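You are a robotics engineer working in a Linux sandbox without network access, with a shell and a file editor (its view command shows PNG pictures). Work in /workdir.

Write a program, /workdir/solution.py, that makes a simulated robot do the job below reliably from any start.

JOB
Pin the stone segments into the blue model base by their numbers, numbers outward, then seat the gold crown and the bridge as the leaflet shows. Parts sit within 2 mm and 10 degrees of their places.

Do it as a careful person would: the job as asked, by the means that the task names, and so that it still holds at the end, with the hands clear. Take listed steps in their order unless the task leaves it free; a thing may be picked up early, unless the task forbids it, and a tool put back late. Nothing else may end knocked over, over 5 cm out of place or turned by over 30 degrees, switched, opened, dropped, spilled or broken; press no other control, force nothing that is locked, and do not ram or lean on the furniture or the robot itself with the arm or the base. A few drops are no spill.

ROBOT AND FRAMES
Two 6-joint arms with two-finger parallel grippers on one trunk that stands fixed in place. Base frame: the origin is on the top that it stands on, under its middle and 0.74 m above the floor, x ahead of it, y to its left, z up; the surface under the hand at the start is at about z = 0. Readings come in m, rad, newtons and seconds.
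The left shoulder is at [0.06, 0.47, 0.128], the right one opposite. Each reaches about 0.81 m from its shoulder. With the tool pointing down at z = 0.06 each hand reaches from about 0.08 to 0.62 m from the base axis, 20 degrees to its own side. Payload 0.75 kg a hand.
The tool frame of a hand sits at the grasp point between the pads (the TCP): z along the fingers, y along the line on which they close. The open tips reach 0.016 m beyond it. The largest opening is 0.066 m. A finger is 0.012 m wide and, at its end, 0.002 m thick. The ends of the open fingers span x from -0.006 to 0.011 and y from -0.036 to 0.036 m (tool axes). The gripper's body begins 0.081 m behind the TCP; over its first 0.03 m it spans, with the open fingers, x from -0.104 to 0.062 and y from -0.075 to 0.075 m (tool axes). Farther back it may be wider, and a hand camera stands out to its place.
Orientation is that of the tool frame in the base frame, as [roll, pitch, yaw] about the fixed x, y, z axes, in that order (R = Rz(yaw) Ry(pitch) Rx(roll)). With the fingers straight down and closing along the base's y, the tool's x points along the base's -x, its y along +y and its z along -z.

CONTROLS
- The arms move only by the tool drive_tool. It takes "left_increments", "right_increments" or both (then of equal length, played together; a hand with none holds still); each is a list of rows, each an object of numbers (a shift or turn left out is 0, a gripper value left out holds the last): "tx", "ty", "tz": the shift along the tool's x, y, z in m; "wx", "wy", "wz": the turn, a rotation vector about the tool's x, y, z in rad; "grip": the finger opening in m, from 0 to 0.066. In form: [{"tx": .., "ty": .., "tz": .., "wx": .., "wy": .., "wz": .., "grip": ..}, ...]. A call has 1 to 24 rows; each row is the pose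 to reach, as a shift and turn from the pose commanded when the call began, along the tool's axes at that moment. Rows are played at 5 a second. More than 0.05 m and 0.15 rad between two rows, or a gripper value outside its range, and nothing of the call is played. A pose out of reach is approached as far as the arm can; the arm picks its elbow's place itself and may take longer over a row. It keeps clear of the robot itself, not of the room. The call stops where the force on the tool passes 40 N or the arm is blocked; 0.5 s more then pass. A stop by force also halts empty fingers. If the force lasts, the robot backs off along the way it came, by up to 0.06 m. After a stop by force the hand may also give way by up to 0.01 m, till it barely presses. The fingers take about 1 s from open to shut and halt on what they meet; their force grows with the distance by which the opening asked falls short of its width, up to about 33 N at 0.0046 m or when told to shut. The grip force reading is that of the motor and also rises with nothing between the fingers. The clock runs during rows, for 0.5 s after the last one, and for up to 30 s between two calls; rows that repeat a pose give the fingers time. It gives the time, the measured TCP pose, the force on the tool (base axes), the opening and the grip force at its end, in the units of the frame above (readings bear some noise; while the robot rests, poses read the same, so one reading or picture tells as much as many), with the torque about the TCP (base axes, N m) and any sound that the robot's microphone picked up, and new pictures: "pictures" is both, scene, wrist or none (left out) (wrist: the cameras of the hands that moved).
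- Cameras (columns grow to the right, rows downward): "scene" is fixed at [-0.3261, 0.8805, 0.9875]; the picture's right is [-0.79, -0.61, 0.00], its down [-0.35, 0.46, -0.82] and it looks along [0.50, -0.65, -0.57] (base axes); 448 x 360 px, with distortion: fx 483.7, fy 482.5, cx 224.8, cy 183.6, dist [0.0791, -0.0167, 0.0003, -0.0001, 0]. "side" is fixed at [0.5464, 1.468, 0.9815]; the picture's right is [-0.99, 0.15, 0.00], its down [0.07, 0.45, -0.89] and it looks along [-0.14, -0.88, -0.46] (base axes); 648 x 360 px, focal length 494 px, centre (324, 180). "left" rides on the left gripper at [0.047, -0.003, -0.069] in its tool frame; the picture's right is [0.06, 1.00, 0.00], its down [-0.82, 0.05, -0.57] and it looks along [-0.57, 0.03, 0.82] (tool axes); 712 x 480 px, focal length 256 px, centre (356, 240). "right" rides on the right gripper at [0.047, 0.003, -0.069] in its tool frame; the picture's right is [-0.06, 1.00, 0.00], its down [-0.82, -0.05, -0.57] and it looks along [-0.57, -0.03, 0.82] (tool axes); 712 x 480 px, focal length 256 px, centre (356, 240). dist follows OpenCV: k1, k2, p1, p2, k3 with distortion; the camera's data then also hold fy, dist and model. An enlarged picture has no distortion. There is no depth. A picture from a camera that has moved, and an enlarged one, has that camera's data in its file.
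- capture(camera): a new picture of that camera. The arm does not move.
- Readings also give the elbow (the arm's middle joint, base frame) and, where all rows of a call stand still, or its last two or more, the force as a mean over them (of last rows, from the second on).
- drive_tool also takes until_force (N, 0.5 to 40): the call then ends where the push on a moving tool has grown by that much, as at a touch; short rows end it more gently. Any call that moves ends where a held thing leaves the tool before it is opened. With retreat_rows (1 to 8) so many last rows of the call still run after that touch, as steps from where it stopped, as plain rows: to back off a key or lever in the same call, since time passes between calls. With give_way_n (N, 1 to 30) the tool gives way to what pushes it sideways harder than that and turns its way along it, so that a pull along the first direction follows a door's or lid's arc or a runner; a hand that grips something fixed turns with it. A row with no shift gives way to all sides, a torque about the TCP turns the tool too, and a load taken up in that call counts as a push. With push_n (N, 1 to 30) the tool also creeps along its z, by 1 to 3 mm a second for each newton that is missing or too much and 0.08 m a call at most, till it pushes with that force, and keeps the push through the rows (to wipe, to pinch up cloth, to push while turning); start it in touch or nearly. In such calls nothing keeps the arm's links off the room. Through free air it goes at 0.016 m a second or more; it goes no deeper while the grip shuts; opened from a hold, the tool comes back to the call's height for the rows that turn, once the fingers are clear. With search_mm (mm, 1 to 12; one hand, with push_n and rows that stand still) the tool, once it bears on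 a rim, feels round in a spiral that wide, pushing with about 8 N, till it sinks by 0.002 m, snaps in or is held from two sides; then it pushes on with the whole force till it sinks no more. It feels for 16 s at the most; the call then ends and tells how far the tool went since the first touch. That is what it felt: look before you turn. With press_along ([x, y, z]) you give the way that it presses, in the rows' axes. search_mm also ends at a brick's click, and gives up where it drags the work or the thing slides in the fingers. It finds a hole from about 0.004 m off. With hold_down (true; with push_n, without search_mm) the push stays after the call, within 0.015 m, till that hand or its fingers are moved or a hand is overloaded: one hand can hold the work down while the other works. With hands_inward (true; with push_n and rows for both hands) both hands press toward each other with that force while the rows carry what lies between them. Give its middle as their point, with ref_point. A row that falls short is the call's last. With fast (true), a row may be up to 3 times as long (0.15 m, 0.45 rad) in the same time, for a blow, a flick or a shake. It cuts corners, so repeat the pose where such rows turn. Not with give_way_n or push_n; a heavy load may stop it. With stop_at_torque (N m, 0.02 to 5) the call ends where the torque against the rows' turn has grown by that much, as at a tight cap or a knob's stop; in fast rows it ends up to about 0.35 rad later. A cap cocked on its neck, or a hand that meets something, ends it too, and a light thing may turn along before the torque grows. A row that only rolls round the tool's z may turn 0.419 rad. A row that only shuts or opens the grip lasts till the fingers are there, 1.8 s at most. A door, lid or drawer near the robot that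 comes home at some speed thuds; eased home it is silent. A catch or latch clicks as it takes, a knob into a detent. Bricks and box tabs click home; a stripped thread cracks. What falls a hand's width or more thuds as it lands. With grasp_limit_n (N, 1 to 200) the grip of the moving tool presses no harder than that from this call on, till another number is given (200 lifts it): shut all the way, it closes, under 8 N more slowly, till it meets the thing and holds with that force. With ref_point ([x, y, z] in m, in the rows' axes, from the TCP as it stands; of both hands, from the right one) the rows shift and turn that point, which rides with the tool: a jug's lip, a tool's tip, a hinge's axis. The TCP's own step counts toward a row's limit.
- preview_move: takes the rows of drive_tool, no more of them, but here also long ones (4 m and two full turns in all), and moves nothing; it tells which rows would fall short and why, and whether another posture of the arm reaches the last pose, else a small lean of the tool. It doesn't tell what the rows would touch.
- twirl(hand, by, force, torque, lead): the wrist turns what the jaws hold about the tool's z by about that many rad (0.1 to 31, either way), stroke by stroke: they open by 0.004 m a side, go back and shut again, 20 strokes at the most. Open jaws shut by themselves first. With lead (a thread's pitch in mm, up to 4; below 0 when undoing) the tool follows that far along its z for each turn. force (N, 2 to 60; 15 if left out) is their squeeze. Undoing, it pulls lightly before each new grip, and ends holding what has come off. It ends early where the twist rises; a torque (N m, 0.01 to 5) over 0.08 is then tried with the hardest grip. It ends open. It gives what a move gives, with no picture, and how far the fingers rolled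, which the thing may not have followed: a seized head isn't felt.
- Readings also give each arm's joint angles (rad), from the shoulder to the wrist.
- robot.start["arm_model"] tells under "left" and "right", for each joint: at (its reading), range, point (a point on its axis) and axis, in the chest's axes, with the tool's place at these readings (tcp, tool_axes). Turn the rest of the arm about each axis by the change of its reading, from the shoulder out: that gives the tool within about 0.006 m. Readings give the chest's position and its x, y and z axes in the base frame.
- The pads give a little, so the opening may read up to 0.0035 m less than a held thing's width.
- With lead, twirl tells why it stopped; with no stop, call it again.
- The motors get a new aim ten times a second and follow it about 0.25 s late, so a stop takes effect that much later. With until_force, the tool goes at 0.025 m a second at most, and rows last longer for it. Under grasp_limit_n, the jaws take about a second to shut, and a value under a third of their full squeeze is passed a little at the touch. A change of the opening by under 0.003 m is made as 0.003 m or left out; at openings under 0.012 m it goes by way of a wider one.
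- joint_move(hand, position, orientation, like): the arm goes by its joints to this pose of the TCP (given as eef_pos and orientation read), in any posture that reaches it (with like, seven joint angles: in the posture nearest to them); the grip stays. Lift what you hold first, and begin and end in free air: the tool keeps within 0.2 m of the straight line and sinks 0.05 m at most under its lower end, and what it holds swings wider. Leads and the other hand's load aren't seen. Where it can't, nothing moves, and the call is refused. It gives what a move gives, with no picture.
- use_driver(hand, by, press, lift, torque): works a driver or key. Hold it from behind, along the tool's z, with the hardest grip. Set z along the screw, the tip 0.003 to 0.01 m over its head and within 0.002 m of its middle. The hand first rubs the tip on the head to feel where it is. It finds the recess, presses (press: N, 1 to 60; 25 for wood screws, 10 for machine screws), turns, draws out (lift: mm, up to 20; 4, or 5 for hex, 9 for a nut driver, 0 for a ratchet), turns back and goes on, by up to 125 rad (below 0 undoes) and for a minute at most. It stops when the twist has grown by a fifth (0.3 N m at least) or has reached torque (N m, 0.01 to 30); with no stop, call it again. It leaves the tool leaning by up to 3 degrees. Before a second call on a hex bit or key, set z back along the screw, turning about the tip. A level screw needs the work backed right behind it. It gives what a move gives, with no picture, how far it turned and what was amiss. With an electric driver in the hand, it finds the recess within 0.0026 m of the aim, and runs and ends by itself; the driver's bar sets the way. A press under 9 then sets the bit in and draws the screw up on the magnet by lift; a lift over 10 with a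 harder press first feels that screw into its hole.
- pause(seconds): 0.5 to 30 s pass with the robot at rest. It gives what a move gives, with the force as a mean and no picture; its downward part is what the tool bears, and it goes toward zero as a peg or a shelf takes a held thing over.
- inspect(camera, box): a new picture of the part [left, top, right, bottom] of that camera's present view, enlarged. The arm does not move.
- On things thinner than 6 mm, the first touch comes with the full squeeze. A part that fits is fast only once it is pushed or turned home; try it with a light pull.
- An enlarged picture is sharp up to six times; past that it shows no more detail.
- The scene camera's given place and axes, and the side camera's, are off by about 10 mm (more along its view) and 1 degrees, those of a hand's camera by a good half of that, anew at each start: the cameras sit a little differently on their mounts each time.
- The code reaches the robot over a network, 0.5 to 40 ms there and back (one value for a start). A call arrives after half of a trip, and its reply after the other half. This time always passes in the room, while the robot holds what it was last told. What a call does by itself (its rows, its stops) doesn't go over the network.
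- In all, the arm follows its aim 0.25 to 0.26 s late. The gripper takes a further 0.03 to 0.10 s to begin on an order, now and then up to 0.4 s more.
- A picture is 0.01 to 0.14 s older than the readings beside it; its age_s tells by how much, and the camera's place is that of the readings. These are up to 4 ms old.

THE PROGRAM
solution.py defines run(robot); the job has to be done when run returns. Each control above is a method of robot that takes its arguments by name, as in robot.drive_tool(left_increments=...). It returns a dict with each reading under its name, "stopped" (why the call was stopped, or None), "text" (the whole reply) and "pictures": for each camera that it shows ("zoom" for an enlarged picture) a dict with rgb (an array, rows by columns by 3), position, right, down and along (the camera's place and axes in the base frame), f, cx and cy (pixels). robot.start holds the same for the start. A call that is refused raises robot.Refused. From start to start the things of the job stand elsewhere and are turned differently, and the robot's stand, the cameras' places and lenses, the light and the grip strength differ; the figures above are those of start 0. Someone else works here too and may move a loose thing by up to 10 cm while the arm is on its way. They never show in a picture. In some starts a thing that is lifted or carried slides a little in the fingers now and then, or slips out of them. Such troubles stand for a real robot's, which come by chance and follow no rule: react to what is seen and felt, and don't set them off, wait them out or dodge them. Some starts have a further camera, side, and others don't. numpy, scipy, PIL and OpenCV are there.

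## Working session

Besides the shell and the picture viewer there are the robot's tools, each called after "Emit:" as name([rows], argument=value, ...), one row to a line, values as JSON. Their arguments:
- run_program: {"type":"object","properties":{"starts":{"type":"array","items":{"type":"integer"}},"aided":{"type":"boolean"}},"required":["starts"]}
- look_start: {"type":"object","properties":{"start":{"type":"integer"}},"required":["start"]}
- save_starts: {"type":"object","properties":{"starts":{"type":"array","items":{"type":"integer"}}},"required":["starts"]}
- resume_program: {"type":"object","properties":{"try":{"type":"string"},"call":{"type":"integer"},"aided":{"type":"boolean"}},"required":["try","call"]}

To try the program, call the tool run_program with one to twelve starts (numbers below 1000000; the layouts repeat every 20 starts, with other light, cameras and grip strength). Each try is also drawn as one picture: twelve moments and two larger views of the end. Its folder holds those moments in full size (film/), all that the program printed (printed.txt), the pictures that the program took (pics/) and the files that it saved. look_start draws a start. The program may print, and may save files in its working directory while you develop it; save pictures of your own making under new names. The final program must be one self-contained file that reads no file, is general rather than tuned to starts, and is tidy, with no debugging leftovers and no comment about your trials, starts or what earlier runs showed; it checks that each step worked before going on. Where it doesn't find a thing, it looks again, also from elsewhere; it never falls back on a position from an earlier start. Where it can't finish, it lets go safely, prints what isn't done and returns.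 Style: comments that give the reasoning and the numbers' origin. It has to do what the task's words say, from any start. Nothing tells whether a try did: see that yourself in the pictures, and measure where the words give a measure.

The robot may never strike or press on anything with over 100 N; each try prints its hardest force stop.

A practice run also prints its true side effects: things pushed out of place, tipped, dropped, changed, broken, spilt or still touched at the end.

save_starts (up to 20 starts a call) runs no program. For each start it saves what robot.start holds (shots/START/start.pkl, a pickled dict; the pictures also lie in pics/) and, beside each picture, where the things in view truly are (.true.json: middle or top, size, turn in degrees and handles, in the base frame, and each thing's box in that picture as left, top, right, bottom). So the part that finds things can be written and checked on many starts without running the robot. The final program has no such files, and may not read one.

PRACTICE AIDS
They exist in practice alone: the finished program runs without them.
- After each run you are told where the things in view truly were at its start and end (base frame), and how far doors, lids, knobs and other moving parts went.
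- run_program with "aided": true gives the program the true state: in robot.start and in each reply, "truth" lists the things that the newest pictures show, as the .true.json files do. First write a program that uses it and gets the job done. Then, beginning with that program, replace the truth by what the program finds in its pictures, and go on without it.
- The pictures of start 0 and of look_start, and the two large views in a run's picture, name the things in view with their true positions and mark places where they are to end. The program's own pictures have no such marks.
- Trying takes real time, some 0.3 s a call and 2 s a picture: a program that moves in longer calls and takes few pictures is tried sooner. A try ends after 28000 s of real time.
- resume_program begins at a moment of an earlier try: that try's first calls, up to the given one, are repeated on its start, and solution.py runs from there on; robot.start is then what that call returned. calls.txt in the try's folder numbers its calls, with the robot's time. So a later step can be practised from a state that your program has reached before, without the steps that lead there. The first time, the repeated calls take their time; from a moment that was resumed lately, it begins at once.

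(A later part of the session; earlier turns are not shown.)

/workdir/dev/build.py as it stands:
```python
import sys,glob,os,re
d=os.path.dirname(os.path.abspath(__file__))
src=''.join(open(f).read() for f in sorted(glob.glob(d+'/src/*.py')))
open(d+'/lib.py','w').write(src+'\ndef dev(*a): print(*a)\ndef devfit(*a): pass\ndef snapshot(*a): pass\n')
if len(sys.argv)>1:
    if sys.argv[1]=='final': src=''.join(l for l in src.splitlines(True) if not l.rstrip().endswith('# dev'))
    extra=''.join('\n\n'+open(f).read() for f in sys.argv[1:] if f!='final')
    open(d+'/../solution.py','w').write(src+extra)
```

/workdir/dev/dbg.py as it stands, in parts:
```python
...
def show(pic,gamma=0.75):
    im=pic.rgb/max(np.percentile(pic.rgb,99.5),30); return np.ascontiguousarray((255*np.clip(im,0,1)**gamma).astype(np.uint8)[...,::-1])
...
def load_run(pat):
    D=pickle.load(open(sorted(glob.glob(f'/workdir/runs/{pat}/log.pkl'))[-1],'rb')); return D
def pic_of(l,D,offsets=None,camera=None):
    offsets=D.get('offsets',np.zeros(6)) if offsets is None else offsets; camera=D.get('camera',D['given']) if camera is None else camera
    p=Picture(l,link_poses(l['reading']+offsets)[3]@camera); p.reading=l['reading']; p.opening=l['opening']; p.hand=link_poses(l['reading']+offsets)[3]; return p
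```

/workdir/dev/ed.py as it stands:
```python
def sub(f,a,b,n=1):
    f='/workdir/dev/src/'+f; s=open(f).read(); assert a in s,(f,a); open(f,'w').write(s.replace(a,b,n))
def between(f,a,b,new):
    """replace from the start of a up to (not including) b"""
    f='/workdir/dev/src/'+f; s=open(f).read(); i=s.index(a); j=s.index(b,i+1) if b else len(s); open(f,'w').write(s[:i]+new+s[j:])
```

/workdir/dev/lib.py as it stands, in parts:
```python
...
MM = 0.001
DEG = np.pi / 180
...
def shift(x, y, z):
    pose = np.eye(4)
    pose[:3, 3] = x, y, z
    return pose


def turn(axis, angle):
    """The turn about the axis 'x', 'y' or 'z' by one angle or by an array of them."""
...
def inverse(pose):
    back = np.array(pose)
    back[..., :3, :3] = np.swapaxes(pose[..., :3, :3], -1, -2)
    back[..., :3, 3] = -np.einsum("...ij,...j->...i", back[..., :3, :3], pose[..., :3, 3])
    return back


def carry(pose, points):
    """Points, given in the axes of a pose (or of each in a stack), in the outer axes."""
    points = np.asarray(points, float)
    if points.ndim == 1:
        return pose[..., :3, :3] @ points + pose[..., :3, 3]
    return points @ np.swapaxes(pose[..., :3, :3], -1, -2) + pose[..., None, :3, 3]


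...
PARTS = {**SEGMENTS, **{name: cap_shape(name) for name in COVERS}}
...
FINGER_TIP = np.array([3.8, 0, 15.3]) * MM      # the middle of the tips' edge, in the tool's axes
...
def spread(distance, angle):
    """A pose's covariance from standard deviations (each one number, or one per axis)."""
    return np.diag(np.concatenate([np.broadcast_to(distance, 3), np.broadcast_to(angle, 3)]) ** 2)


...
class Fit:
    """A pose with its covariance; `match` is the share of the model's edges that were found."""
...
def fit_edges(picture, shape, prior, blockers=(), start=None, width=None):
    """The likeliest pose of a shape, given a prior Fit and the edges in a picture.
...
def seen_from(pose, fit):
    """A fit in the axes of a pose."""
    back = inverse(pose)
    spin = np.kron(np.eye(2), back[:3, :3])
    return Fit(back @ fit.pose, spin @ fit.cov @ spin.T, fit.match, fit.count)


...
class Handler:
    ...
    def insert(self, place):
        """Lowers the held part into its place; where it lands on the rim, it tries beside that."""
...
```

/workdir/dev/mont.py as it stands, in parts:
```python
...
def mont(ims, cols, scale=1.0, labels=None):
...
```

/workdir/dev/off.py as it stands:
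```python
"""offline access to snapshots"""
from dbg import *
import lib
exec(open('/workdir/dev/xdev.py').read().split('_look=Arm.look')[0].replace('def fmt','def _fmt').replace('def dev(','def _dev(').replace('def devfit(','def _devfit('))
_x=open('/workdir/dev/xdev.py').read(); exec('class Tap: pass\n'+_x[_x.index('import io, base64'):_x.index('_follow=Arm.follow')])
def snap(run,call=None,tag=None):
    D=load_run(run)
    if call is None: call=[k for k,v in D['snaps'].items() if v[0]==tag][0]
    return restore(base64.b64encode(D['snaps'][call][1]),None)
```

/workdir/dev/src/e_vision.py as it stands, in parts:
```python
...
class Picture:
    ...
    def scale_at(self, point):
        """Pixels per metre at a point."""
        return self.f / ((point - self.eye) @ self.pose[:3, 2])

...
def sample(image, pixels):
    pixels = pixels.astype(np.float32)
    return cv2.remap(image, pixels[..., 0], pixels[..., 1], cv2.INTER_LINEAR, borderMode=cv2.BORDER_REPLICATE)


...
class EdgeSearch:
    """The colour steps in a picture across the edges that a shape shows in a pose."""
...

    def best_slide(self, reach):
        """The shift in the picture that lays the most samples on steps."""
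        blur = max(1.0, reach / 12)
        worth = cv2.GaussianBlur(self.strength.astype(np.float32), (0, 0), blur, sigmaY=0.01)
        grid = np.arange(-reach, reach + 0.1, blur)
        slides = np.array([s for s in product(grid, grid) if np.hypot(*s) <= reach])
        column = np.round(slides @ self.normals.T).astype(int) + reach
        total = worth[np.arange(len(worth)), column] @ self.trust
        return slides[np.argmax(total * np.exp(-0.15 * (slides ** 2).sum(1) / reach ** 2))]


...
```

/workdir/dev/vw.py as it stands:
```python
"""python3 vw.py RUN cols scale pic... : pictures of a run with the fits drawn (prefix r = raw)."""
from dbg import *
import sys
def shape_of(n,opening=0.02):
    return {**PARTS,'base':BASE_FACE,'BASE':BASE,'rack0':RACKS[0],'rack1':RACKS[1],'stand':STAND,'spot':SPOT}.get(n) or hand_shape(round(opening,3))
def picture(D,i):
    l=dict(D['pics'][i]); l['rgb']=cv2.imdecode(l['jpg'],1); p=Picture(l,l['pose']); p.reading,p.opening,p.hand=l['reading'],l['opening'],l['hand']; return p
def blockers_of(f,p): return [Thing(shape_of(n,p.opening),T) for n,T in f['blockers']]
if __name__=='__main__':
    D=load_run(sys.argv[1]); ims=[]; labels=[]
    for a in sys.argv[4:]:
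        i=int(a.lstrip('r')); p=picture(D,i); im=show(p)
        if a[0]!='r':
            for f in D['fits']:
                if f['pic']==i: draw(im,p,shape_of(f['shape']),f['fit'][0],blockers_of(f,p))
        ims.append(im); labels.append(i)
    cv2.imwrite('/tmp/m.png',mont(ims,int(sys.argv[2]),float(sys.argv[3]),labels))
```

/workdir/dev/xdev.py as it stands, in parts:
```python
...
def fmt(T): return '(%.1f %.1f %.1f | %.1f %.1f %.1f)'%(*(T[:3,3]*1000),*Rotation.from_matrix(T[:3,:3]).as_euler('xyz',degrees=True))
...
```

View /tmp/m.png

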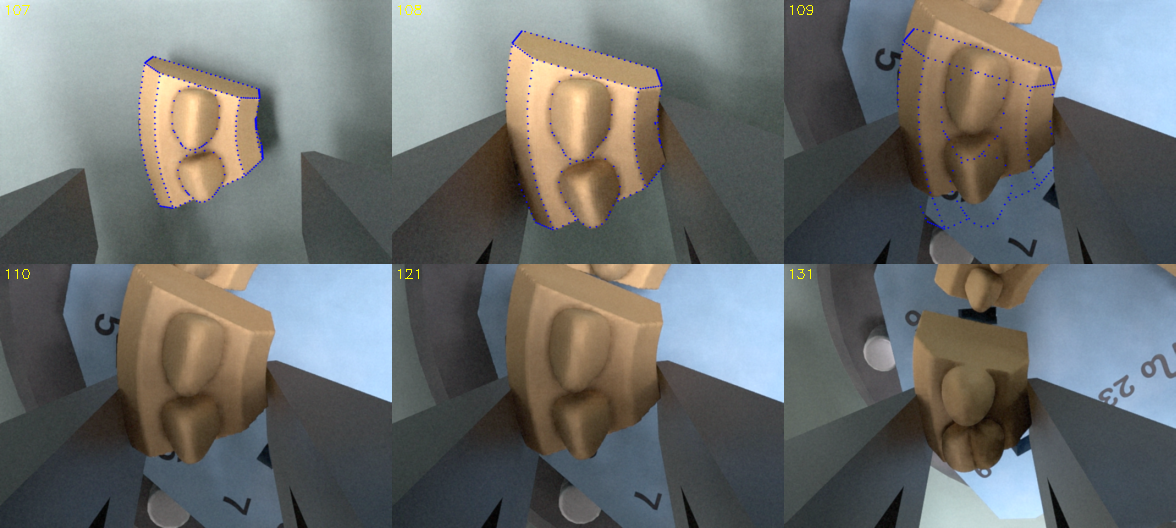

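```bash
cd /workdir/dev; cat > /tmp/t1.py <<'E'
import sys; sys.path.insert(0,'/workdir/dev')
from vw import *
import time
def search(p,name,last,blk):
    shape=PARTS[name]; out=[]
    doubt=spread(np.array([2.5,.4,2.5])*MM,np.array([2,6,2])*DEG)
    for a,x in product((0,-12,12,-25,25,-40,40,-60,60,-85,85),(0,-3,3,-6,6)):
        pose=shift(*FINGER_TIP)@shift(x*MM,0,0)@turn('y',a*DEG)@shift(*-FINGER_TIP)@last
        pr=seen_from(inverse(p.hand),Fit(pose,doubt))
        f=fit_edges(p,shape,pr,blk,pr.pose,10)
        out.append((f.match,a,x,f))
    return sorted(out,key=lambda o:-o[0])
for run,i,j in (('022_start0',110,109),('022_start0',121,120),('022_start0',131,130),('022_start0',77,76),('022_start1',71,70),('022_start1',80,79)):
    D=load_run(run); p=picture(D,i); f=[f for f in D['fits'] if f['pic']==j][0]
    last=inverse(picture(D,j).hand)@f['prior'][0]; t=time.time()
    o=search(p,f['shape'],last,blockers_of(f,p))
    print(run,i,f['shape'],'first %.2f'%f['fit'][2],'%.1fs'%(time.time()-t))
    for m,a,x,g in o[:4]: print('  %.2f n%d'%(m,g.count),a,x,fmt(inverse(p.hand@last)@g.pose))
E
python3 /tmp/t1.py
```

```text
022_start0 110 5 first 0.51 1.8s
  0.62 n223 0 3 (    3.7    -0.5    0.5 |   -1.1   -3.2   -2.8)
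  0.61 n226 -12 0 (    0.3     0.4   -0.2 |   -0.0    8.0   -2.3)
  0.60 n108 60 -6 (   -3.4     0.2    3.7 |   -4.0  -64.0    7.0)
  0.59 n246 -25 0 (   -0.5    -0.2    4.6 |   -0.7   22.5   -3.5)
022_start0 121 5 first 0.46 1.5s
  0.97 n209 0 3 (    4.7    -0.1    1.7 |   -1.3   -3.3   -4.9)
  0.75 n222 12 6 (    5.9    -0.5    1.8 |   -2.2   -8.4   -4.6)
  0.68 n184 -12 0 (    1.0     0.3    2.8 |    0.4    8.4   -1.1)
  0.59 n155 85 -3 (   -1.8     0.1    5.3 |  -24.0  -82.9   25.6)
022_start0 131 6 first 0.49 2.0s
  0.81 n217 0 3 (    2.5    -0.2   -0.1 |   -0.5   -0.8   -0.1)
  0.71 n219 12 3 (    2.9    -0.3    0.2 |   -0.9   -4.8    1.3)
  0.70 n231 25 3 (    4.6    -0.5    0.6 |   -3.1  -22.7    3.7)
  0.66 n245 40 3 (    6.9    -0.2    2.3 |   -1.2  -38.6    1.6)
022_start0 77 3 first 0.57 1.9s
  0.88 n258 -12 0 (   -0.6    -0.3   -1.9 |   -1.4   -0.0    0.0)
  0.87 n261 0 3 (   -0.6    -0.3   -1.9 |   -1.5   -0.1   -0.0)
  0.83 n263 12 3 (   -0.7    -0.3   -2.1 |   -1.1    1.2   -0.0)
  0.80 n255 0 0 (   -0.7    -0.2   -2.3 |   -0.2    2.6    0.4)
022_start1 71 3 first 0.78 1.3s
  0.82 n248 0 0 (   -0.0     0.0    0.1 |   -0.0    0.1   -0.1)
  0.82 n248 -12 -3 (   -0.0     0.0    0.1 |   -0.0    0.1   -0.1)
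  0.65 n260 -12 0 (    0.1    -0.0    0.2 |   -0.5   -2.7   -0.5)
  0.65 n244 12 0 (   -0.5     0.0    0.1 |   -0.2    5.6   -0.2)
022_start1 80 4 first 0.61 1.7s
  0.84 n224 0 3 (    0.1    -0.4   -2.4 |   -1.5    0.1   -0.5)
  0.84 n225 0 0 (    0.1    -0.4   -2.4 |   -1.5    0.2   -0.5)
  0.70 n222 -12 0 (    1.0    -0.3   -3.1 |   -1.0   -0.6   -0.3)
  0.63 n204 -12 3 (   -0.1    -0.3   -1.5 |   -0.9   -6.1   -0.6)
```

```bash
cd /workdir/dev; python3 - <<'E'
from ed import *
sub('e_vision.py','''    def best_slide(self, reach):''','''    def contrasts(self, pose, slides):
        """How strong the steps are within 0.6 mm of the samples (0 to 1), for each of some shifts of the pose."""
        pixels = self.picture.pixels(carry(pose, self.local) + slides[:, None])
        across = 0.6 * MM * self.picture.scale_at(pose[:3, 3]) * self.normals
        one, other = (sample(self.picture.rgb, pixels + side * across) for side in (1, -1))
        contrast = np.linalg.norm(one - other, axis=2) / ((one + other).mean(2) / 2 + 15)
        return contrast / (contrast + 0.15) @ self.trust / self.trust.sum()

    def best_slide(self, reach):''')
E
python3 build.py; cat > /tmp/t1.py <<'E'
import sys; sys.path.insert(0,'/workdir/dev')
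from vw import *
import time
def search(p,name,last,blk):
    shape=PARTS[name]; out=[]
    slides=np.array([(x,0,z) for x in np.arange(-8,8.1,.8) for z in np.arange(-6,9.1,1.5)])*MM@p.hand[:3,:3].T
    st=[]
    for a in np.arange(-90,91,5):
        pose=p.hand@shift(*FINGER_TIP)@turn('y',a*DEG)@shift(*-FINGER_TIP)@last
        s=EdgeSearch(p,shape,pose,blk)
        if len(s.shown)<30: continue
        c=s.contrasts(pose,slides)
        for k in np.argsort(-c)[:2]: st.append((c[k]-0.04*abs(a*DEG),a,shift(*slides[k])@pose))
    st.sort(key=lambda s:-s[0])
    for c,a,pose in st[:10]:
        for k in range(2):
            pr=seen_from(inverse(p.hand),Fit(inverse(p.hand)@pose,spread(np.array([1.2,.4,1.5])*MM,np.array([2,4,3])*DEG)))
            f=fit_edges(p,shape,pr,blk,pr.pose,6); pose=f.pose
        out.append((f.match,a,round(c,2),f))
    return sorted(out,key=lambda o:-o[0])
for run,i,j in (('022_start0',110,109),('022_start0',121,120),('022_start0',131,130),('022_start0',77,76),('022_start1',71,70),('022_start1',80,79)):
    D=load_run(run); p=picture(D,i); f=[f for f in D['fits'] if f['pic']==j][0]
    last=inverse(picture(D,j).hand)@f['prior'][0]; t=time.time()
    o=search(p,f['shape'],last,blockers_of(f,p))
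    print(run,i,f['shape'],'first %.2f'%f['fit'][2],'%.1fs'%(time.time()-t))
    for m,a,x,g in o[:3]+o[-1:]: print('  %.2f n%d'%(m,g.count),a,x,fmt(inverse(p.hand@last)@g.pose))
E
python3 /tmp/t1.py
```

```text
022_start0 110 5 first 0.51 1.2s
  0.97 n205 5 0.62 (    4.2    -0.2    1.5 |   -0.4   -3.2   -8.5)
  0.96 n208 5 0.63 (    4.2    -0.2    1.4 |   -0.4   -3.2   -8.3)
  0.64 n221 25 0.63 (    2.0     0.2    7.2 |   -1.3  -24.8   -1.0)
  0.56 n223 0 0.62 (    0.6     0.2    2.3 |   -0.1   -0.9   -0.2)
022_start0 121 5 first 0.46 1.2s
  0.98 n206 0 0.66 (    4.7    -0.1    1.7 |   -1.3   -3.3   -5.0)
  0.98 n206 5 0.66 (    4.7    -0.1    1.7 |   -1.3   -3.3   -5.0)
  0.98 n206 0 0.64 (    4.7    -0.1    1.7 |   -1.3   -3.3   -5.0)
  0.56 n202 -25 0.63 (   -4.8     0.1  -10.5 |    1.2   21.9   -0.9)
022_start0 131 6 first 0.49 1.3s
  0.81 n217 5 0.75 (    2.5    -0.2   -0.1 |   -0.5   -0.8   -0.1)
  0.81 n217 0 0.78 (    2.5    -0.2   -0.1 |   -0.5   -0.8   -0.1)
  0.81 n217 -5 0.68 (    2.5    -0.2   -0.1 |   -0.5   -0.8   -0.1)
  0.61 n223 15 0.69 (    3.4    -0.3    0.2 |   -1.3  -14.3    1.8)
022_start0 77 3 first 0.57 1.3s
  0.88 n260 0 0.78 (   -0.6    -0.3   -2.0 |   -1.5    0.1   -0.1)
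  0.88 n260 0 0.77 (   -0.6    -0.3   -2.0 |   -1.5    0.1   -0.1)
  0.88 n261 5 0.74 (   -0.6    -0.3   -2.1 |   -1.4    0.9   -0.1)
  0.65 n262 25 0.69 (   -3.0    -0.3   -1.0 |   -1.8   25.1   -0.6)
022_start1 71 3 first 0.78 1.4s
  0.82 n248 -5 0.67 (   -0.0     0.0    0.1 |   -0.0    0.1   -0.1)
  0.82 n248 -5 0.68 (   -0.0     0.0    0.1 |   -0.0    0.1   -0.1)
  0.82 n248 5 0.72 (   -0.0     0.0    0.0 |    0.0    0.2   -0.0)
  0.42 n138 25 0.68 (    5.2     0.1    2.3 |    0.2   24.4    1.8)
022_start1 80 4 first 0.61 1.4s
  0.84 n224 0 0.79 (    0.1    -0.4   -2.4 |   -1.6    0.1   -0.5)
  0.84 n224 -5 0.7 (    0.1    -0.4   -2.4 |   -1.6    0.1   -0.5)
  0.84 n225 0 0.78 (    0.1    -0.4   -2.5 |   -1.6    0.1   -0.5)
  0.49 n245 15 0.66 (   -2.3    -0.2   -0.9 |   -1.1   14.7    0.4)
```

```bash
cd /workdir/dev; cat > /tmp/t2.py <<'E'
import sys; sys.path.insert(0,'/workdir/dev')
from vw import *
from off import snap
D=load_run('022_start1'); J=snap('022_start1',148); B=J.scene.base.pose
ims=[]
for i in range(3,12):
    l=dict(D['pics'][i]); l['rgb']=cv2.imdecode(l['jpg'],1); p=pic_of(l,D)
    for z in (-10,):
        x,y=np.meshgrid(np.arange(-70,70,.35),np.arange(70,-70,-.35))
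        px=p.pixels(carry(B,np.stack([x,y,0*x+z],-1).reshape(-1,3)*MM)).reshape(*x.shape,2)
        im=sample(show(p),px)
        for g in range(-60,61,20): 
            cv2.line(im,(int((g+70)/.35),0),(int((g+70)/.35),8),(0,0,255)); cv2.line(im,(0,int((g+70)/.35)),(8,int((g+70)/.35)),(0,0,255))
        ims.append(im)
cv2.imwrite('/tmp/m.png',mont(ims[:6],3,1.0,list(range(3,9))))
E
python3 /tmp/t2.py
```

```text
(no output)
```

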